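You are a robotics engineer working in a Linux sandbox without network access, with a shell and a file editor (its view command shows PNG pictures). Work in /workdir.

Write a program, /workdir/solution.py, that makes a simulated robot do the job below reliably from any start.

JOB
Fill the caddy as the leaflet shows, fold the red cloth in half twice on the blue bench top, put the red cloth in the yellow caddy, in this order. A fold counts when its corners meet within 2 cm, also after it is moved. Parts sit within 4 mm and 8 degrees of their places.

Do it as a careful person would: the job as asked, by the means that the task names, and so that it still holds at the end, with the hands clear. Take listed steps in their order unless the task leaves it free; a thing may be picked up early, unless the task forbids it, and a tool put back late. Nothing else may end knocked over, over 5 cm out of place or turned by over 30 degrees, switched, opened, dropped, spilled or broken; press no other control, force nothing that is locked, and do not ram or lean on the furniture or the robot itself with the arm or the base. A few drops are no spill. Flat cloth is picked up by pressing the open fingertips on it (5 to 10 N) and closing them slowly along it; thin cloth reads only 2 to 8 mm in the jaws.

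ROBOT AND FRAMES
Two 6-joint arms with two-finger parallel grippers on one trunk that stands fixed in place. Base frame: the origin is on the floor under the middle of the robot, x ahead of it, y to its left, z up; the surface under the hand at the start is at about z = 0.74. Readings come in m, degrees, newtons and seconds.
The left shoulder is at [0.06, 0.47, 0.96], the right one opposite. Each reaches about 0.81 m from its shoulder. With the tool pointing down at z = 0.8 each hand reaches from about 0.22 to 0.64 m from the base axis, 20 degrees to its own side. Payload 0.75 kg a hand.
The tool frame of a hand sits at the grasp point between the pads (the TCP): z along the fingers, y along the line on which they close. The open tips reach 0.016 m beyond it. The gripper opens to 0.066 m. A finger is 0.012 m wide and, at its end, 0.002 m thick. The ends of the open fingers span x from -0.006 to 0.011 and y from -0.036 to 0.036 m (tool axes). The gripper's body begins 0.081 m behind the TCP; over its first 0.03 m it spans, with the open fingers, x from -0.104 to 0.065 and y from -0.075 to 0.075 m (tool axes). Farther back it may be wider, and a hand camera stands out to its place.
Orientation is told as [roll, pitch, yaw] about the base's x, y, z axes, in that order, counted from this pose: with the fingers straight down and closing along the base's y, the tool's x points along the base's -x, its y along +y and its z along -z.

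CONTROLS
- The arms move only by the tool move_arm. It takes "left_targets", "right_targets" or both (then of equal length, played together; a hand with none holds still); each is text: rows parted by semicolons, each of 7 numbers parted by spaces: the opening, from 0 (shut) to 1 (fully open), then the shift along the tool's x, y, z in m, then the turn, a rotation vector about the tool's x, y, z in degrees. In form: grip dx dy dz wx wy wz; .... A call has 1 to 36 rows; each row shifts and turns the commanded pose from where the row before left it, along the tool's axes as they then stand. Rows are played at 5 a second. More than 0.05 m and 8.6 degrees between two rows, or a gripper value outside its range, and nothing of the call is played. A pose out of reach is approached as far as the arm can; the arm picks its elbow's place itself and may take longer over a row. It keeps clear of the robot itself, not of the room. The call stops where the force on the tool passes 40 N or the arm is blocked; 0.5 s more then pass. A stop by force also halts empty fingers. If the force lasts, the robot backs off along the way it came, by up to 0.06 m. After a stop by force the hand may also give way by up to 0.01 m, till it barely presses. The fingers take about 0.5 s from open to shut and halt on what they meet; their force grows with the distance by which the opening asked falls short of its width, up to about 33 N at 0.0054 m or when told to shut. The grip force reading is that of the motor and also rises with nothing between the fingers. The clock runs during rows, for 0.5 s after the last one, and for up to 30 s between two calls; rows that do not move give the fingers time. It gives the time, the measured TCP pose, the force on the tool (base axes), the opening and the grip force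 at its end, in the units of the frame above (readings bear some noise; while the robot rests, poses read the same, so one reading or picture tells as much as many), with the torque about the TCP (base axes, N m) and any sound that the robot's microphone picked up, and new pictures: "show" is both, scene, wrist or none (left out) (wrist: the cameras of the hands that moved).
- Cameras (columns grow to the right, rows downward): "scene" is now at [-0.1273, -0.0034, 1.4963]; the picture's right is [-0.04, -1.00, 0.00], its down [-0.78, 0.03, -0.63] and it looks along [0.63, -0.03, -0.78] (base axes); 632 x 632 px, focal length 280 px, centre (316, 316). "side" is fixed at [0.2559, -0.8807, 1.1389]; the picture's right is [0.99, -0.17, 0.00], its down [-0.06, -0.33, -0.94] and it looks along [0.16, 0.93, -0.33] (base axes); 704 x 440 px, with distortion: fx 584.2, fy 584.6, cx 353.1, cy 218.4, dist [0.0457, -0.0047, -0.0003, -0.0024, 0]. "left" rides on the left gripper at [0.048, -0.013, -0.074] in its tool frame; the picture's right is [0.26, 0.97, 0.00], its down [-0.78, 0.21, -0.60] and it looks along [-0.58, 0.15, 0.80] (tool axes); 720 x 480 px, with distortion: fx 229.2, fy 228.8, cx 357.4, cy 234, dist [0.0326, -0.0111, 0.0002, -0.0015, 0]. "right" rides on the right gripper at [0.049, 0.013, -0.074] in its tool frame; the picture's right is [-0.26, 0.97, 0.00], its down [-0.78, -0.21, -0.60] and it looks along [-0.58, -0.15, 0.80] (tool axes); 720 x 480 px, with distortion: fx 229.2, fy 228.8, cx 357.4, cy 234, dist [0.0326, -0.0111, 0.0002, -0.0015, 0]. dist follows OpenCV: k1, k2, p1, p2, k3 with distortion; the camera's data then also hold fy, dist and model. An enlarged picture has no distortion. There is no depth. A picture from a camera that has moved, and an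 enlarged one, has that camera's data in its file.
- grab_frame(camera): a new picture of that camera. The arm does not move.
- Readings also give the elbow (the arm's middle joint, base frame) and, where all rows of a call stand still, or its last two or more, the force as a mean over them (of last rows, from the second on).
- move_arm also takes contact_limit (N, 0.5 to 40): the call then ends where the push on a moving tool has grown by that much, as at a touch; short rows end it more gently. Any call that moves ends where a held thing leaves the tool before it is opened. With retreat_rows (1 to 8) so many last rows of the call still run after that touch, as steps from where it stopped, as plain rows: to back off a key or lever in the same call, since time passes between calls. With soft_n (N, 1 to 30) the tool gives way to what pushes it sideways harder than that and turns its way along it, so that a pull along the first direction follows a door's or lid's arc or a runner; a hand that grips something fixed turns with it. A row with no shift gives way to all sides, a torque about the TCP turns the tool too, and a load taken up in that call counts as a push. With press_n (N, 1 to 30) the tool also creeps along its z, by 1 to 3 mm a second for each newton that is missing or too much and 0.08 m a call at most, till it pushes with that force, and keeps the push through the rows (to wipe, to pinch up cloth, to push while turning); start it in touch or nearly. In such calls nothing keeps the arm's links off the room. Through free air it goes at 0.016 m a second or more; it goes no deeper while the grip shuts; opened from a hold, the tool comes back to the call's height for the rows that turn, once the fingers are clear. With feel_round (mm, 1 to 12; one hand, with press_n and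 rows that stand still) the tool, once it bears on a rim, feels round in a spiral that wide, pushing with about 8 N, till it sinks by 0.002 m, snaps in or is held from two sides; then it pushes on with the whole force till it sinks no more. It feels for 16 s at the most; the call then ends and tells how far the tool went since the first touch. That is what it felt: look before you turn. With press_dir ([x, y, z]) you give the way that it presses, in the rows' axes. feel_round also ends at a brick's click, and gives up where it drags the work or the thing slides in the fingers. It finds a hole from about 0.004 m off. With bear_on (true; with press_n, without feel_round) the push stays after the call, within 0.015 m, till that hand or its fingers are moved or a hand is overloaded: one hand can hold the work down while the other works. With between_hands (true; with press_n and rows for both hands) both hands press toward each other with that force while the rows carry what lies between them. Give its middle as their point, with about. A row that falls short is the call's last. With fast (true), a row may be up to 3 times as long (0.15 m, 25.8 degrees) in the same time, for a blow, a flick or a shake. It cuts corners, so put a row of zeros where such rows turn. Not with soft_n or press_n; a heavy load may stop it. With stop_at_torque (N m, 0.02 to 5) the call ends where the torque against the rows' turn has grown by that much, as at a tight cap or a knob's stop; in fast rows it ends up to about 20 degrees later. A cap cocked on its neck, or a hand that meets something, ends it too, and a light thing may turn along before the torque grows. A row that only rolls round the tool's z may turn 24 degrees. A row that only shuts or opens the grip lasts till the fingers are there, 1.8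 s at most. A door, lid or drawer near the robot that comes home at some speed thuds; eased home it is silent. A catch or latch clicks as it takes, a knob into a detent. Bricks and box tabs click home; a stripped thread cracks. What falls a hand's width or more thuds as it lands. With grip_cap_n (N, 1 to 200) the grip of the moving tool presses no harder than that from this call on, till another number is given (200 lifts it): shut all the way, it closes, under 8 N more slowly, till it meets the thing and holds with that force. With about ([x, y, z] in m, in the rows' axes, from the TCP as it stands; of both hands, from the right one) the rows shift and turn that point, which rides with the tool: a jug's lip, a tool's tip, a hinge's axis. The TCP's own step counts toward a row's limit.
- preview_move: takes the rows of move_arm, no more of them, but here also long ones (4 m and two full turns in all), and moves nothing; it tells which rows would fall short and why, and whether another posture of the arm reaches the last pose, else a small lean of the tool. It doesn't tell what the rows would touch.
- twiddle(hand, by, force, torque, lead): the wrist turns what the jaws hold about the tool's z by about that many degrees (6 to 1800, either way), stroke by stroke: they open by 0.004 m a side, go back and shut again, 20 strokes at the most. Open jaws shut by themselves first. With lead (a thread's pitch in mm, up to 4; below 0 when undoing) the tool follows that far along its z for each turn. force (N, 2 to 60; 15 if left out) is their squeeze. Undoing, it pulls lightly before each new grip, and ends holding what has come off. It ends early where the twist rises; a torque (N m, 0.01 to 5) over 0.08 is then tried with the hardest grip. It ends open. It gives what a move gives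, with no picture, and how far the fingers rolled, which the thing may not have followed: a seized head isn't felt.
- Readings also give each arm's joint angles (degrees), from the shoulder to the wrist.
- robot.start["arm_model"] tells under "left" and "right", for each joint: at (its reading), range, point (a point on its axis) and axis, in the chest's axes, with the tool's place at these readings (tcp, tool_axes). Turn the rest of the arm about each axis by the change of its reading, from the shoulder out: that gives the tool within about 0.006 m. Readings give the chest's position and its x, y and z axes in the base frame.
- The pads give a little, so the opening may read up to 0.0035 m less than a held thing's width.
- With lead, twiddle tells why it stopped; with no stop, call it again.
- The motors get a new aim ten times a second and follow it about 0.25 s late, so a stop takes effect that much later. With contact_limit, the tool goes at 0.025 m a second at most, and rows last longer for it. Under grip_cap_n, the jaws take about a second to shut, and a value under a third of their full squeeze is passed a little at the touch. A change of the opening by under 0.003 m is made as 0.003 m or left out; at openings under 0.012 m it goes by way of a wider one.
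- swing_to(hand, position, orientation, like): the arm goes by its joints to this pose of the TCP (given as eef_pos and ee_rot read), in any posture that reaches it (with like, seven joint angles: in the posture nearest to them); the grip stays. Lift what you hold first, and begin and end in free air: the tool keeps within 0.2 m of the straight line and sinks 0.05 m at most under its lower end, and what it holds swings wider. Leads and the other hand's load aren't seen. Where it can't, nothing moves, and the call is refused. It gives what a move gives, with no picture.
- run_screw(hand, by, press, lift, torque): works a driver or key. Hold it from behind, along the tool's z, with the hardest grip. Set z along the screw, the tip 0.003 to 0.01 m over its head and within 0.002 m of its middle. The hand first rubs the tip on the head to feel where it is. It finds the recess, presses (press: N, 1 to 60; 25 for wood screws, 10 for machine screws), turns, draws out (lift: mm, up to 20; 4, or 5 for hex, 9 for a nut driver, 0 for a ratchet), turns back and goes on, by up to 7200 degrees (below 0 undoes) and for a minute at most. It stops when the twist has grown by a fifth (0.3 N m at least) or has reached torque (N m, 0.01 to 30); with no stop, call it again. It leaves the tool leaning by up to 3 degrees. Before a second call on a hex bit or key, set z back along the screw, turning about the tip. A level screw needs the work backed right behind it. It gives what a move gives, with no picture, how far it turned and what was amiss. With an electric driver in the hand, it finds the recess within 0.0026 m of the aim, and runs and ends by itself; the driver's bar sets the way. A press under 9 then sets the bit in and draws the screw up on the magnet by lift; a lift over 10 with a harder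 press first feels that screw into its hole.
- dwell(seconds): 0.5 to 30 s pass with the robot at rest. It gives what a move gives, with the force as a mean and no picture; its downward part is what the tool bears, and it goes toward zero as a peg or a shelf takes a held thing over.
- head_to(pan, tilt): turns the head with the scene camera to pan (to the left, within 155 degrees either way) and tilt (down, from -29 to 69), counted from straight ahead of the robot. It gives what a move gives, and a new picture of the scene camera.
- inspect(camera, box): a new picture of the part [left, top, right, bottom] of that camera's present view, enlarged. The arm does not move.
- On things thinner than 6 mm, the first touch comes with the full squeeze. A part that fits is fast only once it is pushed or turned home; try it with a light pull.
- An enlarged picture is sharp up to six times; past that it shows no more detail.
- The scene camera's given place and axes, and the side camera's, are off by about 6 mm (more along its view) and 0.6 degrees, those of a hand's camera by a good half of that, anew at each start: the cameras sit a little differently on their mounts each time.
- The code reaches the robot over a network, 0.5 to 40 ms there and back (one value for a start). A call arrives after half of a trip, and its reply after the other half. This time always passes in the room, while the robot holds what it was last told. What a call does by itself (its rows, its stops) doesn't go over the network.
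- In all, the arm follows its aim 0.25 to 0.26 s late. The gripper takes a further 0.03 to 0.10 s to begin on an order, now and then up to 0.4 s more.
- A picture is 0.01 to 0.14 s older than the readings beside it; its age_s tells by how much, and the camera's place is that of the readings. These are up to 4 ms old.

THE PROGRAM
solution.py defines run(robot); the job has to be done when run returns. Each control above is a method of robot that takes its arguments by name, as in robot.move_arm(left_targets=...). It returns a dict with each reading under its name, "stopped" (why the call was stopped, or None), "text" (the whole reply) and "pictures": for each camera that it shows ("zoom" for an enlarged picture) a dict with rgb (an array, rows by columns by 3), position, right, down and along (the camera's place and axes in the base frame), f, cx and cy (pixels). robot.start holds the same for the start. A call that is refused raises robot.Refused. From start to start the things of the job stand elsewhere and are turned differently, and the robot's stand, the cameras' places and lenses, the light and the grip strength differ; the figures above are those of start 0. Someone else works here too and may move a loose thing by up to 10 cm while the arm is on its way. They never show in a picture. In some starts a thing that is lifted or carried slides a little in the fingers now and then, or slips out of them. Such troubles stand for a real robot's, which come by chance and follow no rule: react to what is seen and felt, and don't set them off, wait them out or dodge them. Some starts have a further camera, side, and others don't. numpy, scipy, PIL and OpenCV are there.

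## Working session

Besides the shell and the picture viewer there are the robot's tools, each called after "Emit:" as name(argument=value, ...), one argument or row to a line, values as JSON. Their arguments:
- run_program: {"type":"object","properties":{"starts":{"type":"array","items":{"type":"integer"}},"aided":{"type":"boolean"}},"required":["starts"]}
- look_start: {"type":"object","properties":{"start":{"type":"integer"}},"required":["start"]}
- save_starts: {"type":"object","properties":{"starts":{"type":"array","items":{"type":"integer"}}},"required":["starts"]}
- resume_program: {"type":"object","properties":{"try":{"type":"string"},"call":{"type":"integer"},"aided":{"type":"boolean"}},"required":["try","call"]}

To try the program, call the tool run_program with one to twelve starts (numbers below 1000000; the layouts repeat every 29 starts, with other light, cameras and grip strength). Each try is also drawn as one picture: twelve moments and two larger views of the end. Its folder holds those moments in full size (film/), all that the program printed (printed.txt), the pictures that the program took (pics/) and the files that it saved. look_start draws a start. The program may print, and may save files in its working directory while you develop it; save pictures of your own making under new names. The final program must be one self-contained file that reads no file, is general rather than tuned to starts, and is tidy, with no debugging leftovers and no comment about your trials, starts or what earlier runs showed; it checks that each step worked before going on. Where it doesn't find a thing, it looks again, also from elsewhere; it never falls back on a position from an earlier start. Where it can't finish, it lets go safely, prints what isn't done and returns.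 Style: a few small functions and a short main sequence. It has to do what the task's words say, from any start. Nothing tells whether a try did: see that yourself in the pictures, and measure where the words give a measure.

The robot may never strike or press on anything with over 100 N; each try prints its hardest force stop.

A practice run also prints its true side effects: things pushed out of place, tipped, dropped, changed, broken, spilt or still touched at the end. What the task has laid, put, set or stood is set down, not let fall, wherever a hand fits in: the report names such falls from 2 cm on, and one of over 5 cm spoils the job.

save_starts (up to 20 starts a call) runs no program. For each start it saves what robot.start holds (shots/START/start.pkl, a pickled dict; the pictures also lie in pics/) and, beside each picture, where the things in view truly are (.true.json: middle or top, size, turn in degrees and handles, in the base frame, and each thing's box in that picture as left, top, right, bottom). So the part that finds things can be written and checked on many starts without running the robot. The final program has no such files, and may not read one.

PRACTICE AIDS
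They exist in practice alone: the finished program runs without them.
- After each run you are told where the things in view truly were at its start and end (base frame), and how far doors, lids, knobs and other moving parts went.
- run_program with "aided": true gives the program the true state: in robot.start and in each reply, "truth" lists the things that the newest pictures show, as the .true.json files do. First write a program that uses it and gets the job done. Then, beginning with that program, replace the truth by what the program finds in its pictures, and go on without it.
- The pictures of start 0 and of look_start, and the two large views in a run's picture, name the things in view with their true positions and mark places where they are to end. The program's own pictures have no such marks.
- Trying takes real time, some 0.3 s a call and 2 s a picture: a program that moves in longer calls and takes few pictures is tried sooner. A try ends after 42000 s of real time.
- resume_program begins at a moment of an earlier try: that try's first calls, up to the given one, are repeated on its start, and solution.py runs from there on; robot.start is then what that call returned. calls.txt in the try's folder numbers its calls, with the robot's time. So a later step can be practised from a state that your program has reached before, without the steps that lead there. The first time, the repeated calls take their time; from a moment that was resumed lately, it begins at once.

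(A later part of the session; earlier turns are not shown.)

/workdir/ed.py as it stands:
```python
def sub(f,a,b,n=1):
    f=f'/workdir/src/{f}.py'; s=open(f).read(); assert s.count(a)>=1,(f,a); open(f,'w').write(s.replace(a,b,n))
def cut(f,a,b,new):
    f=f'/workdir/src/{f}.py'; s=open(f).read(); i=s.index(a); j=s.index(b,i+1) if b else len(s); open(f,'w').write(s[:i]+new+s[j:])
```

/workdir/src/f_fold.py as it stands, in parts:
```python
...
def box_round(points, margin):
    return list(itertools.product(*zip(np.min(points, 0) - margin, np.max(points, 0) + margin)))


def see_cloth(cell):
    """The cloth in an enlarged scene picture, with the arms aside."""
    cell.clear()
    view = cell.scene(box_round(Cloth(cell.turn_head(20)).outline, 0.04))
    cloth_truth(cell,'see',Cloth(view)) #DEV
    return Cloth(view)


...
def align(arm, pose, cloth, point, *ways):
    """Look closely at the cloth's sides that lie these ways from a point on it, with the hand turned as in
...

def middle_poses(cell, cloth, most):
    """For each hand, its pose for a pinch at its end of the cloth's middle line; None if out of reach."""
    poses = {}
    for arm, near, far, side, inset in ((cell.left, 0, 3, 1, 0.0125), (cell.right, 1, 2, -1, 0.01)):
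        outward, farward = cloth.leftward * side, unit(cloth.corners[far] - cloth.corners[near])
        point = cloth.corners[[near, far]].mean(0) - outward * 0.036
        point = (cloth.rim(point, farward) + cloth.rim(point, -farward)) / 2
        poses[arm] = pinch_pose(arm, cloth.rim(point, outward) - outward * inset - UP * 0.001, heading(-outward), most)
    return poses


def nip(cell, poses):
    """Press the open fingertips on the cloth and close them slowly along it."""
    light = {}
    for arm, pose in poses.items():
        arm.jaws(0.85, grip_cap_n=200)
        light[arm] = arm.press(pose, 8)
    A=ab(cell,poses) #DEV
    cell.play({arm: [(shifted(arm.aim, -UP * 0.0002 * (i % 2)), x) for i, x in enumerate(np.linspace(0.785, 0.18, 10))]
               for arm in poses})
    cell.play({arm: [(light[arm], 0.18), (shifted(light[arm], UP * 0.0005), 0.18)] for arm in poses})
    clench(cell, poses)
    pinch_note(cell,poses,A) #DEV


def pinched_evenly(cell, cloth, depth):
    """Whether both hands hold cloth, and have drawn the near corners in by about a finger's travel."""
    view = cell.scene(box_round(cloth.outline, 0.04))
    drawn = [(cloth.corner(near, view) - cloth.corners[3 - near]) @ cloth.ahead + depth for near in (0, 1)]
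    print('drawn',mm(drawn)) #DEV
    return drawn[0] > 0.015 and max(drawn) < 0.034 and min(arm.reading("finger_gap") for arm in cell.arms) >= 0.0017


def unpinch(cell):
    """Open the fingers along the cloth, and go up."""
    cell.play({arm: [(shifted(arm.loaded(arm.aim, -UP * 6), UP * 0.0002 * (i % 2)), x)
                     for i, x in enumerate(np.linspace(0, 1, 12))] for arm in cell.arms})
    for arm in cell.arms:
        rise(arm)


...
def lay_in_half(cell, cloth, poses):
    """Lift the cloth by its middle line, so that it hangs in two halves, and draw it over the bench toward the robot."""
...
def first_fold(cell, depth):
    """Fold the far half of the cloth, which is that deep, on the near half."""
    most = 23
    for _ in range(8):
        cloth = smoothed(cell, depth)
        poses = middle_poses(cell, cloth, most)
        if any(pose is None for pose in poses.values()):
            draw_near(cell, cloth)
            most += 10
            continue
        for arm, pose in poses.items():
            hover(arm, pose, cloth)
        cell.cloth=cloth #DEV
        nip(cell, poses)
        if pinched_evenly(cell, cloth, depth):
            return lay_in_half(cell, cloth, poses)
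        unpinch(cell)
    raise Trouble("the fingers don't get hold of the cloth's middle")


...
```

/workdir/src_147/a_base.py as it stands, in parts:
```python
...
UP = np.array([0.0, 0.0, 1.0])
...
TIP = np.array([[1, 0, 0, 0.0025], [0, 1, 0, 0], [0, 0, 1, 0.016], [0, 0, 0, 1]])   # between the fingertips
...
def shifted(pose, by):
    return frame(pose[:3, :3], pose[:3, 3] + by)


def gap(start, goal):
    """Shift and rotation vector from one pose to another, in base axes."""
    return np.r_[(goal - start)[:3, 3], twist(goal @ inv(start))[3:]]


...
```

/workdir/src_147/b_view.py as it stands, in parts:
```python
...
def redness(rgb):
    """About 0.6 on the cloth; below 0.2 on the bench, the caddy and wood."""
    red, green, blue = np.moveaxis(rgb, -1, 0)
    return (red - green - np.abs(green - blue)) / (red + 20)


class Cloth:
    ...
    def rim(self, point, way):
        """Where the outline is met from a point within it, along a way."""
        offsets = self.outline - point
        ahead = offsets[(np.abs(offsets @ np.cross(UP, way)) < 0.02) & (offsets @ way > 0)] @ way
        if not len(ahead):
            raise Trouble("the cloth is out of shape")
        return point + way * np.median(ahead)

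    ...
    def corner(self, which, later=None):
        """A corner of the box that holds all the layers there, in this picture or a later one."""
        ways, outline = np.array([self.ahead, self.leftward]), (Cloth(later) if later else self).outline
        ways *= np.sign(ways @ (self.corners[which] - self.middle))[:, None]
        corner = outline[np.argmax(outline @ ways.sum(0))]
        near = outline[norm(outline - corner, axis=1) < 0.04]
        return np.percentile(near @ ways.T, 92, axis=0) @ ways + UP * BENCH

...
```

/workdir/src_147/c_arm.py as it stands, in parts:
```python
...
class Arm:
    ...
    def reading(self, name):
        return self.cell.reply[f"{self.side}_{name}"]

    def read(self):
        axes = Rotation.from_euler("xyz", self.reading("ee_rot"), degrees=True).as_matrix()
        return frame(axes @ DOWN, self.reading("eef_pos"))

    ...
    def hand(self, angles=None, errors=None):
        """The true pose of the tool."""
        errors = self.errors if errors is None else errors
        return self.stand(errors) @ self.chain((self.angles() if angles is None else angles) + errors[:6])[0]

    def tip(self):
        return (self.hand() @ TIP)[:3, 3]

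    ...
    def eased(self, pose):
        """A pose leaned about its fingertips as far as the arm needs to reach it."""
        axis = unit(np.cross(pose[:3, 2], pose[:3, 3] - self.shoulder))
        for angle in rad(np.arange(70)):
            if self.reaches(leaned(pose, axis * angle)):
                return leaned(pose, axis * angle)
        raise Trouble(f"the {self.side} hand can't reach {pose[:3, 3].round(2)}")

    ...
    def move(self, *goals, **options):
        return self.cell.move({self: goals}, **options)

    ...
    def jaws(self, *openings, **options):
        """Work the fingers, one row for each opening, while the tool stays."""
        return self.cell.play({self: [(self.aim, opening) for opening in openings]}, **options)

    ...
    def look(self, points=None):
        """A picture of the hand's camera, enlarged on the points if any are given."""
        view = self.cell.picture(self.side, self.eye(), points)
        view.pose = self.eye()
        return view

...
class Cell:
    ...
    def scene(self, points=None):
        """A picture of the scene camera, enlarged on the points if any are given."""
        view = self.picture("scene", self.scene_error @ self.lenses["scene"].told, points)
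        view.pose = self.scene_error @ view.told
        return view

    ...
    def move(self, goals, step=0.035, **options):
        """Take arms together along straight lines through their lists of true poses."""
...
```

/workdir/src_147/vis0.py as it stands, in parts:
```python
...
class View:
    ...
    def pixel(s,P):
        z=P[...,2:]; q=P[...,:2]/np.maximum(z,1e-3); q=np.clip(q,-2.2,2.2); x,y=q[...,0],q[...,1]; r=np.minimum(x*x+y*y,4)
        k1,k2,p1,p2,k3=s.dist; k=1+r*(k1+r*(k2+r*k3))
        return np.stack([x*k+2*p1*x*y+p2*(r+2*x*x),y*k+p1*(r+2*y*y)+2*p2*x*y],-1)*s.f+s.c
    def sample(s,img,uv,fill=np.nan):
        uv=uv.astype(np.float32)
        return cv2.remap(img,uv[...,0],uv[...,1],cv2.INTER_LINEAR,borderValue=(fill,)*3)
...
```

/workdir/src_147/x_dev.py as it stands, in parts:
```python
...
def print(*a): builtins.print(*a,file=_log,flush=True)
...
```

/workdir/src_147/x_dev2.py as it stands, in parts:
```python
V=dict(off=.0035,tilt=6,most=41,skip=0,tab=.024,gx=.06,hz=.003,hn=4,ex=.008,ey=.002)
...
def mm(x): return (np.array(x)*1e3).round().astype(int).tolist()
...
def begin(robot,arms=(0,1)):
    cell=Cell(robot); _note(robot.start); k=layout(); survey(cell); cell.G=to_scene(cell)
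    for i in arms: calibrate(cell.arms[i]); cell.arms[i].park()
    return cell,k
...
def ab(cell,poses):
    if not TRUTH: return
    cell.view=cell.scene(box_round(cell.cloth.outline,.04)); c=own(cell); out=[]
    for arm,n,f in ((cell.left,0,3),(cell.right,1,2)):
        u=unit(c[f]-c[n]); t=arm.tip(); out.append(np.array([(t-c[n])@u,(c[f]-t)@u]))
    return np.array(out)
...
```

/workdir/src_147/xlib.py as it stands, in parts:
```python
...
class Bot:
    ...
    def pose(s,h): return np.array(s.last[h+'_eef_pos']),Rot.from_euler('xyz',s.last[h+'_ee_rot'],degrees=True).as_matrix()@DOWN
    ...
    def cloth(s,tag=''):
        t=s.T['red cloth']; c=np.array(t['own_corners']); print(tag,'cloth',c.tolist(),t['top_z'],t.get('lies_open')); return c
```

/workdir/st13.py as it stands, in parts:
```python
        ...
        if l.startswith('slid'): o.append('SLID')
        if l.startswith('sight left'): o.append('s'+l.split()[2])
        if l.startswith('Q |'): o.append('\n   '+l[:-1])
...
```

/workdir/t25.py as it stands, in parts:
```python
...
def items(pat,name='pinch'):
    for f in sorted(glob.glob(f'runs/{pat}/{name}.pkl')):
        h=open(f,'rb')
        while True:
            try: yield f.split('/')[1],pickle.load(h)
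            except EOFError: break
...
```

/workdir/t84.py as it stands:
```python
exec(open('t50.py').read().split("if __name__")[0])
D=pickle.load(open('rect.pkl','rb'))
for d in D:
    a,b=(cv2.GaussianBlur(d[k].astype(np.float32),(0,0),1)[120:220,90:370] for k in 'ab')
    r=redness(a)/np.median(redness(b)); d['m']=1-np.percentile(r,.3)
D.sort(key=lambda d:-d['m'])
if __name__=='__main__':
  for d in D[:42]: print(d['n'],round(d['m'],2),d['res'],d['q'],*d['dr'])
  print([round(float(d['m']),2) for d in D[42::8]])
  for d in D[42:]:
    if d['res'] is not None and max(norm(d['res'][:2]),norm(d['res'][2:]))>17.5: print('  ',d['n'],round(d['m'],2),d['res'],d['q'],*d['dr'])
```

View /workdir/m1.png

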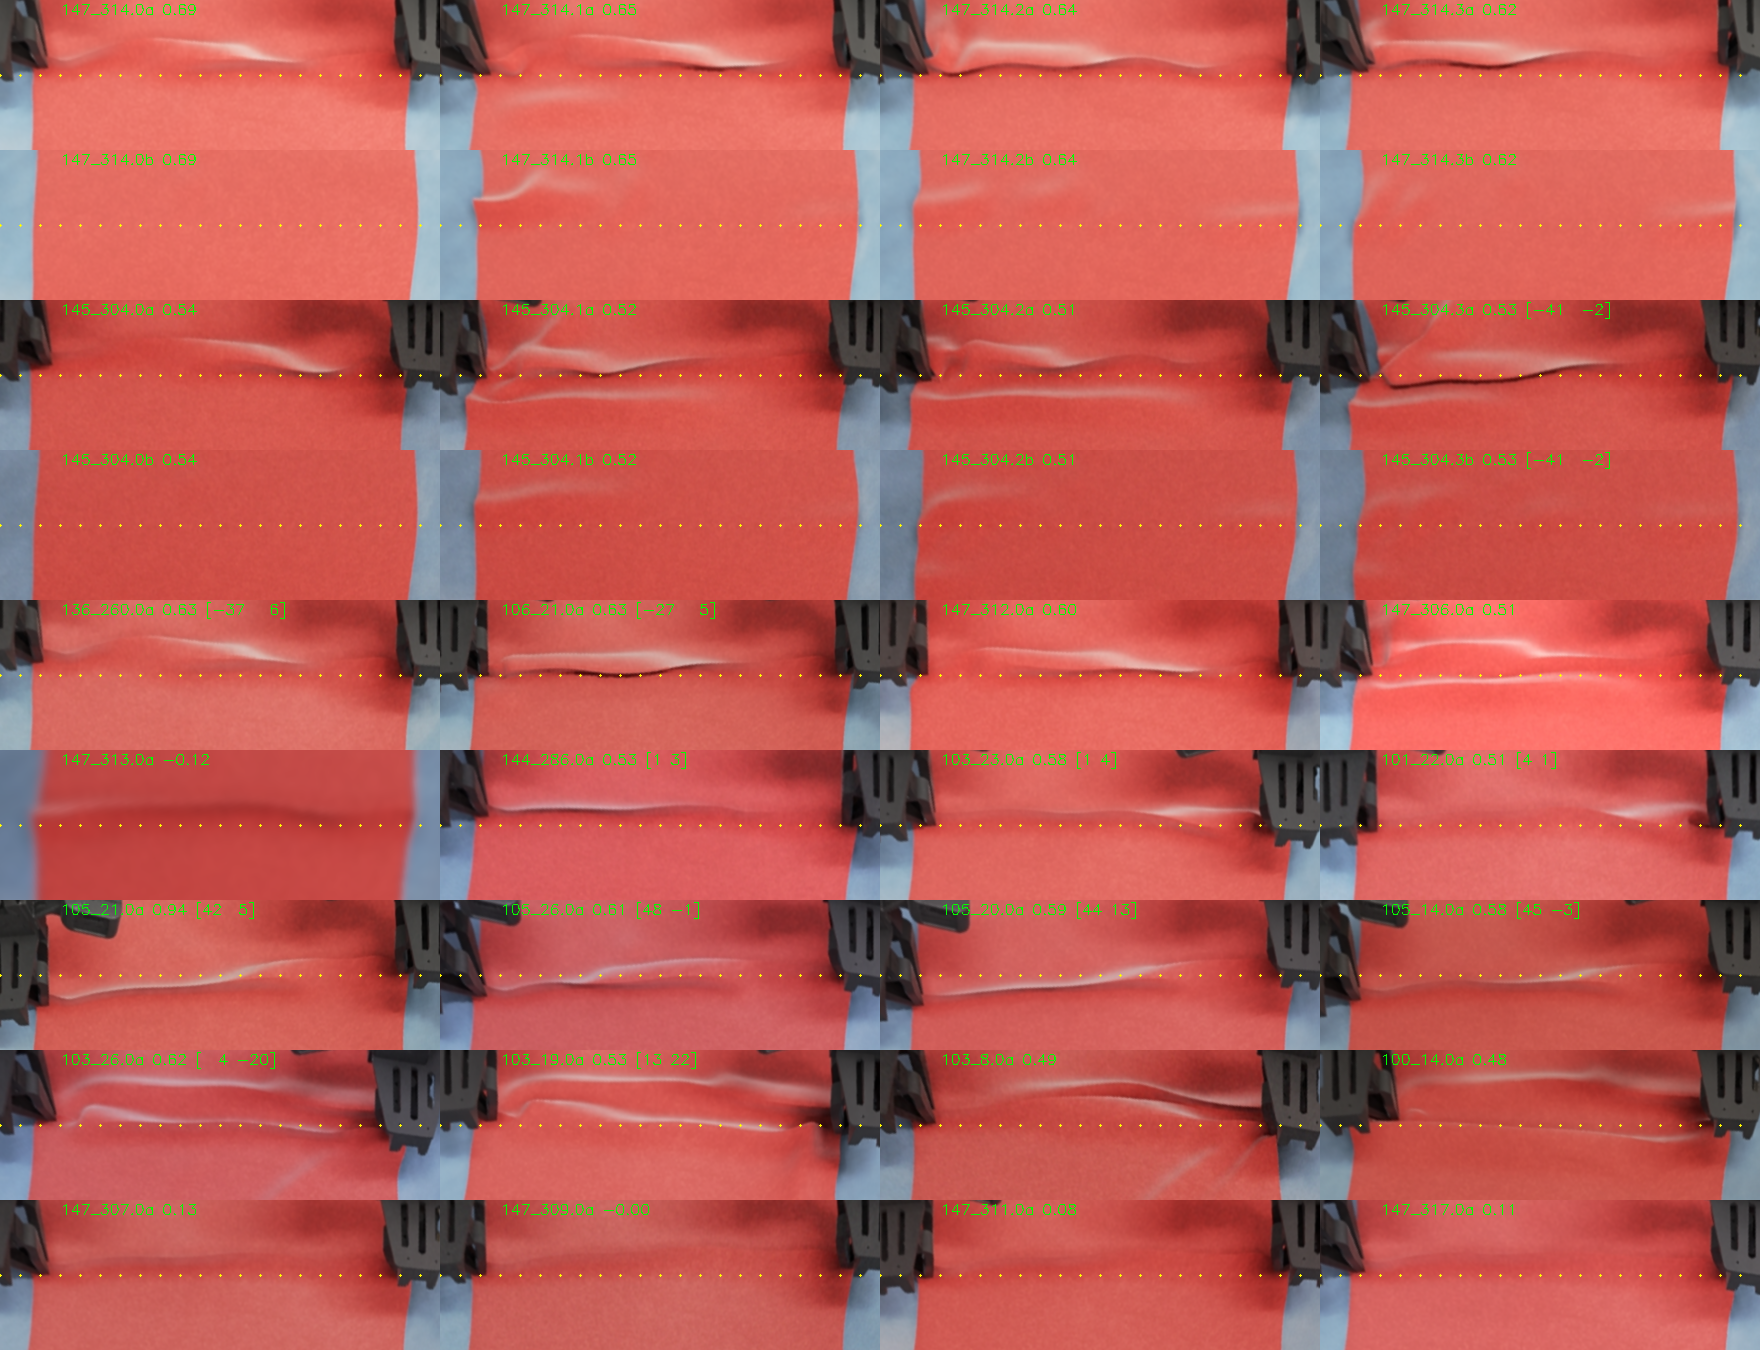

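```bash
cd /workdir && python3 - <<'E'
from ed import *
sub('f_fold','''def middle_poses(cell, cloth, most):
    """For each hand, its pose for a pinch at its end of the cloth's middle line; None if out of reach."""''','''def middle_poses(cell, cloth, most, onward):
    """For each hand, its pose for a pinch at its end of the cloth's middle line, shifted onward; None if out of reach."""''')
sub('f_fold','''        point = (cloth.rim(point, farward) + cloth.rim(point, -farward)) / 2
''','''        point = (cloth.rim(point, farward) + cloth.rim(point, -farward)) / 2 + farward * (onward - V.get('bias',0.0025) * side)
        point = point + farward*V.get('off',{}).get(arm.side,0) #DEV
''')
cut('f_fold','def pinched_evenly','def unpinch','''def kinks(view, cloth):
    """How far beyond the cloth's middle the ridge between the hands is kinked: its steep flanks show pale."""
    onward, across = np.mgrid[-0.05:0.05:0.001, -0.14:0.14:0.001]
    red = redness(sample(view.rgb, view.pixel(cloth.middle + onward[..., None] * cloth.ahead + across[..., None] * cloth.leftward)))
    return onward[red < 0.65 * np.median(red)]


def pinched_evenly(cell, view, cloth, depth):
    """Whether both hands hold the same ridge of cloth, and have drawn the near corners in by about a finger's travel."""
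    drawn = [(cloth.corner(near, view) - cloth.corners[3 - near]) @ cloth.ahead + depth for near in (0, 1)]
    print('drawn',mm(drawn),'kinks',len(kinks(view,cloth)),mm(kinks(view,cloth).sum()/(len(kinks(view,cloth))+1e-9))) #DEV
    return (len(kinks(view, cloth)) < 150 and drawn[0] > 0.012 and max(drawn) < 0.034
            and min(arm.reading("finger_gap") for arm in cell.arms) >= 0.0017)


''')
sub('f_fold','''    most = 23
''','''    most, onward = 23, 0
''')
sub('f_fold','middle_poses(cell, cloth, most)\n        if','middle_poses(cell, cloth, most, onward)\n        if')
sub('f_fold','''        if pinched_evenly(cell, cloth, depth):
            return lay_in_half(cell, cloth, poses)
        unpinch(cell)
''','''        view = cell.scene(box_round(cloth.outline, 0.04))
        if pinched_evenly(cell, view, cloth, depth):
            return lay_in_half(cell, cloth, poses)
        unpinch(cell)
        onward = onward or -0.005 * np.sign(np.sum(kinks(view, cloth) - 0.009))     # away from the crease that stays
''')
E
cat > t86.py <<'E'
exec(open('t84.py').read().split("if __name__=='__main__':\n  for d")[0])
for d in D:
    r=redness(d['a'][120:220,90:370].astype(np.float32)); o=(50-np.arange(100))[:,None]+0*r
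    d['k']=[int((r<t*np.median(r)).sum()) for t in (.75,.7,.65,.6)]; d['o']=o[r<.7*np.median(r)].mean() if d['k'][1] else 0
D.sort(key=lambda d:-d['k'][1])
for d in D[:75]:
    if d['res'] is not None or d['n'][:3] in('147','146','145'): print(d['n'],d['k'],round(d['o']),d['res'] if d['res'] is None else d['res'][[0,2]],end=' ; ')
E
python3 t86.py; grep -n "^V *=" src/x_dev*.py; cat mk.sh; sed -n 26,32p src/x_dev2.py | cut -c1-250
```

```text
103_19.0 [3114, 2536, 1900, 1367] 27 [13 22] ; 103_26.0 [3026, 2390, 1956, 1572] 31 [  4 -20] ; 147_314.2 [2265, 1938, 1664, 1409] 26 None ; 145_304.1 [2592, 1909, 1374, 828] 9 None ; 145_304.2 [2346, 1722, 1138, 668] 1 None ; 105_21.0 [1943, 1686, 1454, 1238] 7 [42  5] ; 147_306.0 [2119, 1645, 1239, 816] 16 None ; 106_21.0 [1838, 1573, 1340, 1078] 18 [-27   5] ; 105_18.0 [1809, 1548, 1314, 1102] -3 [47  0] ; 145_304.3 [2124, 1534, 955, 490] 13 [-41  -2] ; 105_6.0 [1730, 1443, 1219, 996] 1 [40 12] ; 147_314.3 [1640, 1383, 1132, 909] 26 None ; 105_20.0 [1596, 1375, 1163, 954] -3 [44 13] ; 147_312.0 [1550, 1289, 1077, 906] 15 None ; 147_314.1 [1635, 1275, 1111, 937] 22 None ; 105_8.0 [1470, 1146, 877, 643] 28 [ 49 -63] ; 105_26.0 [1337, 1080, 877, 688] 5 [48 -1] ; 145_304.0 [1192, 998, 818, 641] 19 None ; 146_282.2 [1124, 940, 759, 617] 18 None ; 146_289.0 [1028, 850, 678, 528] 25 None ; 136_260.0 [984, 830, 725, 601] 26 [-37   6] ; 147_314.0 [942, 815, 697, 578] 25 None ; 144_286.0 [954, 809, 647, 495] 19 [1 3] ; 105_13.4 [876, 702, 542, 393] 23 [ 52 -14] ; 102_23.0 [763, 656, 529, 413] 11 [ 3 -5] ; 105_14.0 [738, 586, 480, 377] 1 [45 -3] ; 105_2.0 [741, 565, 413, 317] -2 [45  5] ; 103_23.0 [657, 552, 466, 383] 15 [1 4] ; 101_22.0 [665, 548, 419, 298] 15 [4 1] ; 101_19.0 [629, 516, 410, 296] 13 [ 4 -1] ; 105_12.0 [591, 460, 347, 247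] 5 [42  5] ; 101_23.0 [552, 451, 337, 262] 13 [4 3] ; 134_247.0 [539, 391, 280, 162] 14 [2 2] ; 101_43.0 [697, 349, 78, 28] -18 [ 1 -1] ; 106_2.0 [457, 311, 211, 101] 17 [5 2] ; 103_22.0 [440, 302, 185, 88] 32 [ 4 -3] ; 101_15.0 [317, 271, 205, 151] 6 [  6 -15] ; 121_225.0 [329, 254, 185, 100] 14 [ 3 -3] ; 103_20.0 [319, 214, 141, 43] 32 [ 1 -2] ; 136_253.0 [274, 160, 69, 6] 12 [ 4 -5] ; 144_285.0 [204, 140, 54, 0] 18 [ 5 -1] ; 101_28.0 [184, 138, 92, 39] 3 [4 2] ; 101_12.0 [175, 124, 83, 28] 0 [ 2 -1] ; 138_277.0 [247, 113, 13, 0] 17 [7 0] ; 144_282.0 [226, 98, 3, 0] 14 [5 3] ; 121_209.0 [234, 97, 10, 0] 20 [ 2 -2] ; 136_258.0 [199, 85, 16, 0] 17 [5 1] ; 136_256.0 [143, 58, 1, 0] 18 [0 6] ; 144_290.0 [182, 57, 0, 0] 8 [0 2] ; 136_259.0 [91, 53, 35, 19] 25 [-4 -1] ; 146_302.2 [155, 42, 1, 0] 16 [4 4] ; 115_161.0 [113, 22, 2, 0] 16 [1 8] ; 117_182.0 [134, 22, 0, 0] 19 [ 0 -2] ; src/x_dev2.py:1:V=dict(off=.0035,tilt=6,most=41,skip=0,tab=.024,gx=.06,hz=.003,hn=4,ex=.008,ey=.002)
#!/bin/bash
cd /workdir; cat src/a_base.py src/b_view.py src/b_item.py src/c_arm.py $(for f in "$@"; do echo src/$f.py; done) > solution.py; python3 -m py_compile solution.py; date
def start_no(robot):
    import glob
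    for f in glob.glob('/workdir/shots/*/start.pkl'):
        s=pickle.load(open(f,'rb'))
        if s['left_joint angles']==robot.start['left_joint angles'] and np.allclose(s['pictures']['scene']['position'],robot.start['pictures']['scene']['position'],atol=1e-5): return int(f.split('/')[-2])
    return -1
def inF(cell,tag,F,pic=False):
```

```bash
cd /workdir && python3 - <<'E'
from ed import *
sub('f_fold',"V.get('off',{})","V.get('poff',{})")
sub('f_fold',"len(kinks(view, cloth)) < 150","len(kinks(view, cloth)) < 300")
sub('f_fold',"    A=ab(cell,poses) #DEV\n","    A=ab(cell,poses); land_note(cell,poses) #DEV\n")
E
cat >> src/x_dev2.py <<'E'
def land_note(cell,poses):
    c=cell.cloth
    print('land',[(round(float((a.tip()-(p@TIP)[:3,3])@c.ahead*1e3),1),round(float((a.tip()-(p@TIP)[:3,3])@c.leftward*1e3),1),round(float(np.degrees(gap(p,a.hand())[3:]@c.leftward)),1)) for a,p in poses.items()])
    if V.get('cross'):
        for a,k in ((cell.right,[0,3]),(cell.left,[1,2])): a.look(box_round(c.corners[k],np.array([.015,0,.01])))
E
cat > src/m4.py <<'E'
@guarded
def run(robot):
    global hover
    cell,k=begin(robot); real=hover; V['cross']=1
    def hover(arm,pose,cloth):
        real(arm,pose,cloth); p=(pose@TIP)[:3,3]
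        if arm is cell.left and abs(np.degrees(np.arccos(-pose[2,2]))-6)<.5 and (p-cloth.middle)@cloth.leftward>.15:
            keep_=arm.errors
            try: align(arm,pose,cloth,p-cloth.leftward*.025,cloth.ahead)
            except Trouble as t: print(t); arm.jaws(1)
            arm.errors=keep_; arm.move(arm.eased(shifted(pose,UP*.13)))
    flat=see_cloth(cell); first_fold(cell,flat.depth); see_cloth(cell)
E
./mk.sh d_fill e_haul f_fold x_dev x_dev2 m4
```

```text
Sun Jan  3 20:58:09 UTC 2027
```

Emit:
run_program(
  starts=[306,312,314,260,313,311,315,308,259,147],
  aided=true,
)

```text
start 306: the program ran to its end; ended at 97 s after 77 calls; force stops 0; side effects: none; picture: runs/148_start306/film.png
truly, at the start (base frame, m): red capped bottle middle [0.245, -0.377, 0.782], turned -179.0 degrees; green capped bottle middle [0.29, -0.186, 0.782], turned -55.0 degrees; blue capped bottle middle [0.268, -0.467, 0.782], turned 67.0 degrees; purple capped bottle middle [0.285, -0.256, 0.782], turned -70.0 degrees; small spirit bottle middle [0.296, -0.33, 0.785], turned 51.0 degrees; thermometer case middle [0.594, -0.124, 0.807], turned -88.0 degrees; black labelling marker middle [0.593, -0.076, 0.807], turned -88.0 degrees; red cloth middle [0.383, 0.118, 0.741], its own corners [[0.239, 0.324, 0.741], [0.221, -0.058, 0.742], [0.518, -0.081, 0.741], [0.537, 0.3, 0.741]], 100% lying open; blue bench top top [0.56, 0.005, 0.74], turned -90.0 degrees; yellow caddy top [0.521, -0.32, 0.745], turned -121.0 degrees; yellow caddy middle [0.507, -0.344, 0.757], turned -121.0 degrees; pen stand middle [0.593, -0.1, 0.755], turned -88.0 degrees
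truly, at the end (base frame, m): red capped bottle middle [0.245, -0.377, 0.782], turned -179.0 degrees; green capped bottle middle [0.29, -0.186, 0.782], turned -55.0 degrees; blue capped bottle middle [0.268, -0.467, 0.782], turned 67.0 degrees; purple capped bottle middle [0.285, -0.256, 0.782], turned -70.0 degrees; small spirit bottle middle [0.296, -0.33, 0.785], turned 51.0 degrees; thermometer case middle [0.594, -0.124, 0.807], turned -88.0 degrees; black labelling marker middle [0.593, -0.076, 0.807], turned -88.0 degrees; red cloth middle [0.402, 0.192, 0.742], its own corners [[0.473, 0.39, 0.741], [0.46, 0.007, 0.741], [0.467, -0.003, 0.742], [0.474, 0.377, 0.743]], 53% lying open; blue bench top top [0.56, 0.005, 0.74], turned -90.0 degrees; yellow caddy top [0.521, -0.32, 0.745], turned -121.0 degrees

start 312: the program ran to its end; ended at 110 s after 88 calls; force stops 0; side effects: none; picture: runs/148_start312/film.png
truly, at the start (base frame, m): red capped bottle middle [0.297, -0.306, 0.782], turned -107.0 degrees; green capped bottle middle [0.274, -0.135, 0.782], turned -90.0 degrees; blue capped bottle middle [0.319, -0.209, 0.782], turned -173.0 degrees; purple capped bottle middle [0.34, -0.522, 0.782], turned 178.0 degrees; small spirit bottle middle [0.29, -0.4, 0.785], turned 161.0 degrees; thermometer case middle [0.663, -0.127, 0.807], turned -81.0 degrees; black labelling marker middle [0.655, -0.08, 0.807], turned -81.0 degrees; red cloth middle [0.388, 0.114, 0.741], its own corners [[0.209, 0.29, 0.741], [0.261, -0.089, 0.742], [0.558, -0.057, 0.741], [0.506, 0.321, 0.741]], 100% lying open; blue bench top top [0.56, 0.005, 0.74], turned -90.0 degrees; yellow caddy top [0.554, -0.321, 0.745], turned 172.0 degrees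; yellow caddy middle [0.526, -0.317, 0.757], turned 172.0 degrees; pen stand middle [0.659, -0.104, 0.755], turned -81.0 degrees; leaflet middle [0.727, 0.201, 0.873], turned -99.0 degrees
truly, at the end (base frame, m): red capped bottle middle [0.297, -0.306, 0.782], turned -107.0 degrees; green capped bottle middle [0.274, -0.135, 0.782], turned -90.0 degrees; blue capped bottle middle [0.319, -0.209, 0.782], turned -173.0 degrees; purple capped bottle middle [0.34, -0.522, 0.782], turned 178.0 degrees; small spirit bottle middle [0.29, -0.4, 0.785], turned 161.0 degrees; thermometer case middle [0.663, -0.127, 0.807], turned -81.0 degrees; black labelling marker middle [0.655, -0.08, 0.807], turned -81.0 degrees; red cloth middle [0.397, 0.197, 0.742], its own corners [[0.462, 0.398, 0.741], [0.468, 0.017, 0.741], [0.467, 0.004, 0.741], [0.465, 0.386, 0.742]], 54% lying open; blue bench top top [0.56, 0.005, 0.74], turned -90.0 degrees; yellow caddy top [0.554, -0.321, 0.745], turned 172.0 degrees

start 314: the program ran to its end; ended at 99 s after 79 calls; force stops 0; side effects: none; picture: runs/148_start314/film.png
truly, at the start (base frame, m): red capped bottle middle [0.28, -0.271, 0.782], turned 38.0 degrees; green capped bottle middle [0.263, -0.107, 0.782], turned -157.0 degrees; blue capped bottle middle [0.361, -0.404, 0.782], turned 89.0 degrees; purple capped bottle middle [0.434, -0.023, 0.782], turned 118.0 degrees; small spirit bottle middle [0.528, -0.03, 0.785], turned 12.0 degrees; thermometer case middle [0.597, 0.017, 0.807], turned -102.0 degrees; black labelling marker middle [0.607, 0.064, 0.807], turned -102.0 degrees; red cloth middle [0.386, 0.219, 0.741], its own corners [[0.214, 0.403, 0.741], [0.25, 0.022, 0.742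], [0.548, 0.041, 0.741], [0.513, 0.421, 0.741]], 100% lying open; blue bench top top [0.56, 0.105, 0.74], turned -90.0 degrees; yellow caddy top [0.51, -0.223, 0.745], turned 166.0 degrees; yellow caddy middle [0.483, -0.216, 0.757], turned 166.0 degrees; pen stand middle [0.602, 0.04, 0.755], turned -102.0 degrees
truly, at the end (base frame, m): red capped bottle middle [0.28, -0.271, 0.782], turned 38.0 degrees; green capped bottle middle [0.263, -0.107, 0.782], turned -157.0 degrees; blue capped bottle middle [0.361, -0.404, 0.782], turned 89.0 degrees; purple capped bottle middle [0.434, -0.023, 0.782], turned 118.0 degrees; small spirit bottle middle [0.528, -0.03, 0.785], turned 12.0 degrees; thermometer case middle [0.597, 0.017, 0.807], turned -102.0 degrees; black labelling marker middle [0.607, 0.064, 0.807], turned -102.0 degrees; red cloth middle [0.401, 0.233, 0.742], its own corners [[0.466, 0.433, 0.741], [0.468, 0.052, 0.741], [0.472, 0.041, 0.742], [0.467, 0.42, 0.743]], 53% lying open; blue bench top top [0.56, 0.105, 0.74], turned -90.0 degrees; yellow caddy top [0.51, -0.223, 0.745], turned 166.0 degrees; blue cool pack middle [0.31, -0.905, 0.748], turned -6.0 degrees

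start 260: the program ran to its end; ended at 99 s after 81 calls; force stops 0; side effects: none; picture: runs/148_start260/film.png
truly, at the start (base frame, m): red capped bottle middle [0.336, -0.406, 0.782], turned -97.0 degrees; green capped bottle middle [0.446, -0.541, 0.782], turned -136.0 degrees; blue capped bottle middle [0.352, -0.307, 0.782], turned -153.0 degrees; purple capped bottle middle [0.453, -0.121, 0.782], turned -34.0 degrees; small spirit bottle middle [0.337, -0.247, 0.785], turned 89.0 degrees; thermometer case middle [0.589, -0.17, 0.807], turned -99.0 degrees; black labelling marker middle [0.596, -0.122, 0.807], turned -99.0 degrees; red cloth middle [0.419, 0.154, 0.741], its own corners [[0.247, 0.337, 0.741], [0.284, -0.044, 0.742], [0.582, -0.024, 0.741], [0.545, 0.356, 0.741]], 100% lying open; blue bench top top [0.56, 0.005, 0.74], turned -90.0 degrees; yellow caddy top [0.593, -0.339, 0.745], turned -178.0 degrees; yellow caddy middle [0.565, -0.34, 0.757], turned -178.0 degrees; pen stand middle [0.593, -0.146, 0.755], turned -99.0 degrees; leaflet middle [0.758, 0.078, 0.873], turned -88.0 degrees
truly, at the end (base frame, m): red capped bottle middle [0.336, -0.406, 0.782], turned -97.0 degrees; green capped bottle middle [0.446, -0.541, 0.782], turned -136.0 degrees; blue capped bottle middle [0.352, -0.307, 0.782], turned -153.0 degrees; purple capped bottle middle [0.453, -0.121, 0.782], turned -34.0 degrees; small spirit bottle middle [0.337, -0.247, 0.785], turned 89.0 degrees; thermometer case middle [0.589, -0.17, 0.807], turned -99.0 degrees; black labelling marker middle [0.596, -0.122, 0.807], turned -99.0 degrees; red cloth middle [0.393, 0.193, 0.742], its own corners [[0.456, 0.394, 0.741], [0.461,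 0.012, 0.741], [0.464, 0.0, 0.742], [0.46, 0.383, 0.742]], 54% lying open; blue bench top top [0.56, 0.005, 0.74], turned -90.0 degrees; yellow caddy top [0.593, -0.339, 0.745], turned -178.0 degrees

start 313: the program ran to its end; ended at 98 s after 76 calls; force stops 0; side effects: none; picture: runs/148_start313/film.png
truly, at the start (base frame, m): red capped bottle middle [0.268, -0.536, 0.782], turned 158.0 degrees; green capped bottle middle [0.476, -0.12, 0.782], turned 154.0 degrees; blue capped bottle middle [0.276, -0.342, 0.782], turned -62.0 degrees; purple capped bottle middle [0.237, -0.421, 0.782], turned -87.0 degrees; small spirit bottle middle [0.385, -0.136, 0.785], turned 146.0 degrees; thermometer case middle [0.615, -0.082, 0.807], turned -71.0 degrees; black labelling marker middle [0.599, -0.037, 0.807], turned -71.0 degrees; red cloth middle [0.385, 0.134, 0.741], its own corners [[0.227, 0.329, 0.741], [0.236, -0.053, 0.742], [0.534, -0.055, 0.741], [0.526, 0.327, 0.741]], 100% lying open; blue bench top top [0.56, 0.005, 0.74], turned -90.0 degrees; yellow caddy top [0.453, -0.36, 0.745], turned 12.0 degrees; yellow caddy middle [0.48, -0.354, 0.757], turned 12.0 degrees; pen stand middle [0.607, -0.06, 0.755], turned -71.0 degrees; leaflet middle [0.773, 0.085, 0.873], turned -90.0 degrees
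truly, at the end (base frame, m): red capped bottle middle [0.268, -0.536, 0.782], turned 158.0 degrees; green capped bottle middle [0.476, -0.12, 0.782], turned 154.0 degrees; blue capped bottle middle [0.276, -0.342, 0.782], turned -62.0 degrees; purple capped bottle middle [0.237, -0.421, 0.782], turned -87.0 degrees; small spirit bottle middle [0.385, -0.136, 0.785], turned 146.0 degrees; thermometer case middle [0.615, -0.082, 0.807], turned -71.0 degrees; black labelling marker middle [0.599, -0.037, 0.807], turned -71.0 degrees; red cloth middle [0.395, 0.198, 0.742], its own corners [[0.461, 0.398, 0.741], [0.461, 0.016, 0.741], [0.462, 0.004, 0.742], [0.465, 0.386, 0.742]], 53% lying open; blue bench top top [0.56, 0.005, 0.74], turned -90.0 degrees; yellow caddy top [0.453, -0.36, 0.745], turned 12.0 degrees

start 311: the program ran to its end; ended at 94 s after 77 calls; force stops 0; side effects: none; picture: runs/148_start311/film.png
truly, at the start (base frame, m): red capped bottle middle [0.276, -0.443, 0.782], turned 178.0 degrees; green capped bottle middle [0.284, -0.244, 0.782], turned 101.0 degrees; blue capped bottle middle [0.326, -0.587, 0.782], turned 141.0 degrees; purple capped bottle middle [0.334, -0.172, 0.782], turned 89.0 degrees; small spirit bottle middle [0.439, -0.173, 0.785], turned -179.0 degrees; thermometer case middle [0.614, -0.236, 0.807], turned -87.0 degrees; black labelling marker middle [0.612, -0.188, 0.807], turned -87.0 degrees; red cloth middle [0.377, 0.079, 0.741], its own corners [[0.209, 0.266, 0.741], [0.237, -0.115, 0.742], [0.536, -0.102, 0.741], [0.508, 0.278, 0.741]], 100% lying open; blue bench top top [0.56, -0.045, 0.74], turned -90.0 degrees; yellow caddy top [0.447, -0.434, 0.745], turned 91.0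 degrees; yellow caddy middle [0.447, -0.406, 0.757], turned 91.0 degrees; pen stand middle [0.613, -0.212, 0.755], turned -87.0 degrees
truly, at the end (base frame, m): red capped bottle middle [0.276, -0.443, 0.782], turned 178.0 degrees; green capped bottle middle [0.284, -0.244, 0.782], turned 101.0 degrees; blue capped bottle middle [0.326, -0.587, 0.782], turned 141.0 degrees; purple capped bottle middle [0.334, -0.172, 0.782], turned 89.0 degrees; small spirit bottle middle [0.439, -0.173, 0.785], turned -179.0 degrees; thermometer case middle [0.614, -0.236, 0.807], turned -87.0 degrees; black labelling marker middle [0.612, -0.188, 0.807], turned -87.0 degrees; red cloth middle [0.389, 0.202, 0.743], its own corners [[0.449, 0.405, 0.741], [0.466, 0.024, 0.741], [0.45, 0.007, 0.741], [0.456, 0.387, 0.743]], 53% lying open; blue bench top top [0.56, -0.045, 0.74], turned -90.0 degrees; yellow caddy top [0.447, -0.434, 0.745], turned 91.0 degrees; yellow caddy middle [0.447, -0.406, 0.757], turned 91.0 degrees

start 315: the program ran to its end; ended at 89 s after 77 calls; force stops 0; side effects: none; picture: runs/148_start315/film.png
truly, at the start (base frame, m): red capped bottle middle [0.274, -0.332, 0.782], turned -130.0 degrees; green capped bottle middle [0.273, -0.052, 0.782], turned -88.0 degrees; blue capped bottle middle [0.34, -0.419, 0.782], turned 169.0 degrees; purple capped bottle middle [0.272, -0.188, 0.782], turned 21.0 degrees; small spirit bottle middle [0.237, -0.244, 0.785], turned 54.0 degrees; thermometer case middle [0.599, -0.02, 0.807], turned -84.0 degrees; black labelling marker middle [0.595, 0.027, 0.807], turned -84.0 degrees; red cloth middle [0.403, 0.221, 0.741], its own corners [[0.24, 0.412, 0.741], [0.259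, 0.03, 0.742], [0.557, 0.036, 0.741], [0.539, 0.417, 0.741]], 100% lying open; blue bench top top [0.56, 0.105, 0.74], turned -90.0 degrees; yellow caddy top [0.455, -0.172, 0.745], turned -90.0 degrees; yellow caddy middle [0.455, -0.2, 0.757], turned -90.0 degrees
truly, at the end (base frame, m): red capped bottle middle [0.274, -0.332, 0.782], turned -130.0 degrees; green capped bottle middle [0.225, -0.044, 0.758], turned -99.0 degrees; blue capped bottle middle [0.34, -0.419, 0.782], turned 169.0 degrees; purple capped bottle middle [0.272, -0.188, 0.782], turned 21.0 degrees; small spirit bottle middle [0.237, -0.244, 0.785], turned 54.0 degrees; thermometer case middle [0.599, -0.02, 0.807], turned -84.0 degrees; black labelling marker middle [0.595, 0.027, 0.807], turned -84.0 degrees; red cloth middle [0.398, 0.207, 0.742], its own corners [[0.464, 0.407, 0.741], [0.462, 0.024, 0.741], [0.467, 0.014, 0.742], [0.466, 0.396, 0.742]], 54% lying open; blue bench top top [0.56, 0.105, 0.74], turned -90.0 degrees; yellow caddy top [0.455, -0.172, 0.745], turned -90.0 degrees; blue cool pack middle [0.31, -0.905, 0.748], turned -6.0 degrees

start 308: the program ran to its end; ended at 117 s after 89 calls; force stops 0; side effects: none; picture: runs/148_start308/film.png
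truly, at the start (base frame, m): red capped bottle middle [0.262, -0.442, 0.782], turned -156.0 degrees; green capped bottle middle [0.267, -0.274, 0.782], turned 77.0 degrees; blue capped bottle middle [0.276, -0.057, 0.782], turned 17.0 degrees; purple capped bottle middle [0.418, -0.019, 0.782], turned -122.0 degrees; small spirit bottle middle [0.265, -0.355, 0.785], turned -49.0 degrees; thermometer case middle [0.607, 0.036, 0.807], turned -89.0 degrees; black labelling marker middle [0.605, 0.084, 0.807], turned -89.0 degrees; red cloth middle [0.407, 0.264, 0.741], its own corners [[0.26, 0.468, 0.741], [0.247, 0.086, 0.742], [0.545, 0.067, 0.741], [0.558, 0.448, 0.741]], 100% lying open; blue bench top top [0.56, 0.105, 0.74], turned -90.0 degrees; yellow caddy top [0.531, -0.277, 0.745], turned 139.0 degrees; yellow caddy middle [0.51, -0.259, 0.757], turned 139.0 degrees
truly, at the end (base frame, m): red capped bottle middle [0.262, -0.442, 0.782], turned -156.0 degrees; green capped bottle middle [0.267, -0.274, 0.782], turned 77.0 degrees; blue capped bottle middle [0.239, -0.063, 0.782], turned 16.0 degrees; purple capped bottle middle [0.415, -0.033, 0.782], turned -120.0 degrees; small spirit bottle middle [0.265, -0.355, 0.785], turned -49.0 degrees; thermometer case middle [0.607, 0.036, 0.807], turned -89.0 degrees; black labelling marker middle [0.605, 0.084, 0.807], turned -89.0 degrees; red cloth middle [0.39, 0.2, 0.742], its own corners [[0.451, 0.402, 0.741], [0.46, 0.021, 0.741], [0.459, 0.007, 0.741], [0.457, 0.389, 0.742]], 55% lying open; blue bench top top [0.56, 0.105, 0.74], turned -90.0 degrees; yellow caddy top [0.531, -0.277, 0.745], turned 139.0 degrees; blue cool pack middle [0.31, -0.905, 0.748], turned -6.0 degrees
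solution.py:1982: RuntimeWarning: invalid value encountered in arccos
  if arm is cell.left and abs(np.degrees(np.arccos(-pose[2,2]))-6)<.5 and (p-cloth.middle)@cloth.leftward>.15:

start 259: the program ran to its end; ended at 112 s after 90 calls; force stops 0; side effects: none; picture: runs/148_start259/film.png
truly, at the start (base frame, m): red capped bottle middle [0.286, -0.228, 0.782], turned -8.0 degrees; green capped bottle middle [0.275, -0.078, 0.782], turned -94.0 degrees; blue capped bottle middle [0.281, -0.354, 0.782], turned 61.0 degrees; purple capped bottle middle [0.536, -0.022, 0.782], turned -164.0 degrees; small spirit bottle middle [0.361, -0.014, 0.785], turned -85.0 degrees; thermometer case middle [0.612, 0.018, 0.807], turned -93.0 degrees; black labelling marker middle [0.615, 0.066, 0.807], turned -93.0 degrees; red cloth middle [0.413, 0.227, 0.741], its own corners [[0.25, 0.419, 0.741], [0.268, 0.037, 0.742], [0.566, 0.041, 0.741], [0.549, 0.423, 0.741]], 100% lying open; blue bench top top [0.56, 0.105, 0.74], turned -90.0 degrees; yellow caddy top [0.515, -0.244, 0.745], turned 166.0 degrees; yellow caddy middle [0.488, -0.237, 0.757], turned 166.0 degrees; pen stand middle [0.613, 0.042, 0.755], turned -93.0 degrees
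truly, at the end (base frame, m): red capped bottle middle [0.286, -0.228, 0.782], turned -8.0 degrees; green capped bottle middle [0.275, -0.078, 0.782], turned -94.0 degrees; blue capped bottle middle [0.281, -0.354, 0.782], turned 61.0 degrees; purple capped bottle middle [0.536, -0.022, 0.782], turned -164.0 degrees; small spirit bottle middle [0.335, -0.033, 0.753], turned -55.0 degrees; thermometer case middle [0.612, 0.018, 0.807], turned -93.0 degrees; black labelling marker middle [0.615, 0.066, 0.807], turned -93.0 degrees; red cloth middle [0.402, 0.205, 0.742], its own corners [[0.47, 0.403, 0.741], [0.456, 0.021, 0.741], [0.467, 0.009, 0.743], [0.478, 0.391, 0.742]], 54% lying open; blue bench top top [0.56, 0.105, 0.74], turned -90.0 degrees; yellow caddy top [0.515, -0.244, 0.745], turned 166.0 degrees; blue cool pack middle [0.31, -0.905, 0.748], turned -6.0 degrees

start 147: the program ran to its end; ended at 110 s after 88 calls; force stops 0; side effects: none; picture: runs/148_start147/film.png
truly, at the start (base frame, m): red capped bottle middle [0.282, -0.304, 0.782], turned -56.0 degrees; green capped bottle middle [0.397, -0.052, 0.782], turned 5.0 degrees; blue capped bottle middle [0.317, -0.368, 0.782], turned 23.0 degrees; purple capped bottle middle [0.464, -0.014, 0.782], turned 4.0 degrees; small spirit bottle middle [0.246, -0.028, 0.785], turned -48.0 degrees; thermometer case middle [0.563, -0.085, 0.807], turned -83.0 degrees; black labelling marker middle [0.558, -0.037, 0.807], turned -83.0 degrees; red cloth middle [0.399, 0.239, 0.741], its own corners [[0.24, 0.434, 0.741], [0.25, 0.052, 0.742], [0.549, 0.05, 0.741], [0.539, 0.432, 0.741]], 100% lying open; blue bench top top [0.56, 0.105, 0.74], turned -90.0 degrees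; yellow caddy top [0.516, -0.311, 0.745], turned 104.0 degrees; yellow caddy middle [0.509, -0.284, 0.757], turned 104.0 degrees; pen stand middle [0.561, -0.061, 0.755], turned -83.0 degrees
truly, at the end (base frame, m): red capped bottle middle [0.282, -0.304, 0.782], turned -56.0 degrees; green capped bottle middle [0.397, -0.052, 0.782], turned 5.0 degrees; blue capped bottle middle [0.317, -0.368, 0.782], turned 23.0 degrees; purple capped bottle middle [0.464, -0.014, 0.782], turned 4.0 degrees; small spirit bottle middle [0.246, -0.028, 0.785], turned -47.0 degrees; thermometer case middle [0.563, -0.085, 0.807], turned -83.0 degrees; black labelling marker middle [0.558, -0.037, 0.807], turned -83.0 degrees; red cloth middle [0.396, 0.206, 0.742], its own corners [[0.458, 0.407, 0.741], [0.464, 0.024, 0.741], [0.47, 0.014, 0.742], [0.461, 0.396, 0.742]], 53% lying open; blue bench top top [0.56, 0.105, 0.74], turned -90.0 degrees; yellow caddy top [0.516, -0.311, 0.745], turned 104.0 degrees; blue cool pack middle [0.31, -0.905, 0.748], turned -6.0 degrees
```

```bash
cd /workdir; for d in runs/148_*; do echo ${d: -3} $(grep -E "^Q|^drawn|^L down|^land|^align|^sight left" $d/log.txt | sed -E 's/L down.*pairs/ P/; s/bend.*//; s/ +/ /g; s/sight left//; s/True|False//' | tr '\n' ' '); done; python3 - <<'E'
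import glob,cv2,numpy as np
ims=[]
for d in sorted(glob.glob('/workdir/runs/148*'))[:8:2]:
    fs=sorted(glob.glob(d+'/pics/*.png')); i=[k for k,f in enumerate(fs) if 'right' in f][-1]
    ims.append(np.hstack([cv2.resize(cv2.imread(f),(480,360)) for f in fs[i+1:i+4]]))
cv2.imwrite('/workdir/m1.png',np.vstack(ims))
E
```

```text
147 108 155 [-6.8 -7.1 0.1 0.5 -0.2 0.4] align [-2, 0, 0] land [(2.6, -0.2, -0.4), (1.6, 1.1, 0.0)] Q | t6 1 [19, 22] =5 g20 | t16 7 [22, 17] =2 g20 drawn [20, 19] kinks 0 0 P 10 11
259 56 155 [ 1.4 -2.5 0.3 0.4 0.2 0.3] 106 152 [ 4.3 -3.3 1.6 0. 0.5 -0.2] align [2, 0, 0] land [(3.7, 0.3, -0.6), (2.4, 2.0, -0.5)] Q | t6 -1 [26, 16] =-11 g20 | t14 5 [22, 13] =-4 g24 drawn [29, 24] kinks 0 0 P 14 18
260 108 158 [3.9 2.1 4.5 0.2 0.5 0.3] align [4, 0, 0] land [(-0.5, 0.3, -0.0), (0.3, -0.2, -0.2)] Q | t6 -6 [23, 21] =-7 g18 | t6 5 [23, 14] =-4 g23 drawn [24, 20] kinks 0 0 P 12 12
306 108 153 [ 2.1 -4.3 -1. -0.1 0.2 -0. ] align [-1, 0, 0] land [(4.3, -1.0, -0.4), (0.8, 3.5, -0.3)] Q | t6 9 [27, 19] =1 g23 | t6 5 [22, 19] =2 g23 drawn [29, 19] kinks 0 0 P 12 12
308 53 144 [-1.9 1.7 2.6 0.3 0.2 0.1] 106 150 [ 1.1 -3.6 0.9 0.4 0.1 0. ] align [0, 0, 0] land [(-1.2, 0.8, 0.1), (0.7, 2.0, -0.5)] Q | t6 -1 [19, 26] =6 g20 | t12 2 [24, 15] =-7 g22 drawn [19, 24] kinks 0 0 P 14 14
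311 107 166 [-0.2 -1.5 1.1 0.6 -0.1 0.1] align [0, 0, 0] land [(-0.1, 0.3, -0.4), (-1.8, -0.8, -0.1)] Q | t6 13 [28, 20] =5 g20 | t6 3 [19, 19] =3 g21 drawn [24, 14] kinks 0 0 P 19 23
312 51 159 [ 0.2 -1. -1.2 -0.2 0.1 -0.2] 115 160 [ 1.3 -1. 0.6 0.2 0.3 -0.1] align [1, 0, 0] land [(0.3, -1.6, -0.6), (-0.6, -0.4, -0.2)] Q | t6 -4 [22, 20] =-6 g26 | t6 -3 [18, 22] =0 g26 drawn [23, 17] kinks 0 0 P 12 12
313 116 163 [-0. 0.8 1. 0.2 0.4 -0. ] align [1, 0, 0] land [(4.5, -2.2, -0.4), (-0.7, -0.4, -0.4)] Q | t6 9 [26, 18] =1 g25 | t6 1 [21, 23] =3 g22 drawn [27, 18] kinks 0 0 P 12 12
314 103 155 [ 3.4 -4.4 1. 0.1 0.3 0. ] align [1, 0, 0] land [(0.7, -0.6, -0.6), (2.7, 2.0, -0.7)] Q | t6 -4 [27, 20] =-11 g24 | t14 7 [26, 15] =-4 g24 drawn [22, 22] kinks 0 0 P 13 11
315 108 157 [ 1. 2.7 -0.2 0.3 -0.3 -0.1] align [1, 0, 0] land [(-0.2, 1.2, -0.5), (0.4, 0.2, -0.3)] Q | t6 2 [22, 24] =5 g22 | t14 8 [21, 19] =6 g25 drawn [21, 18] kinks 0 0 P 11 12
```

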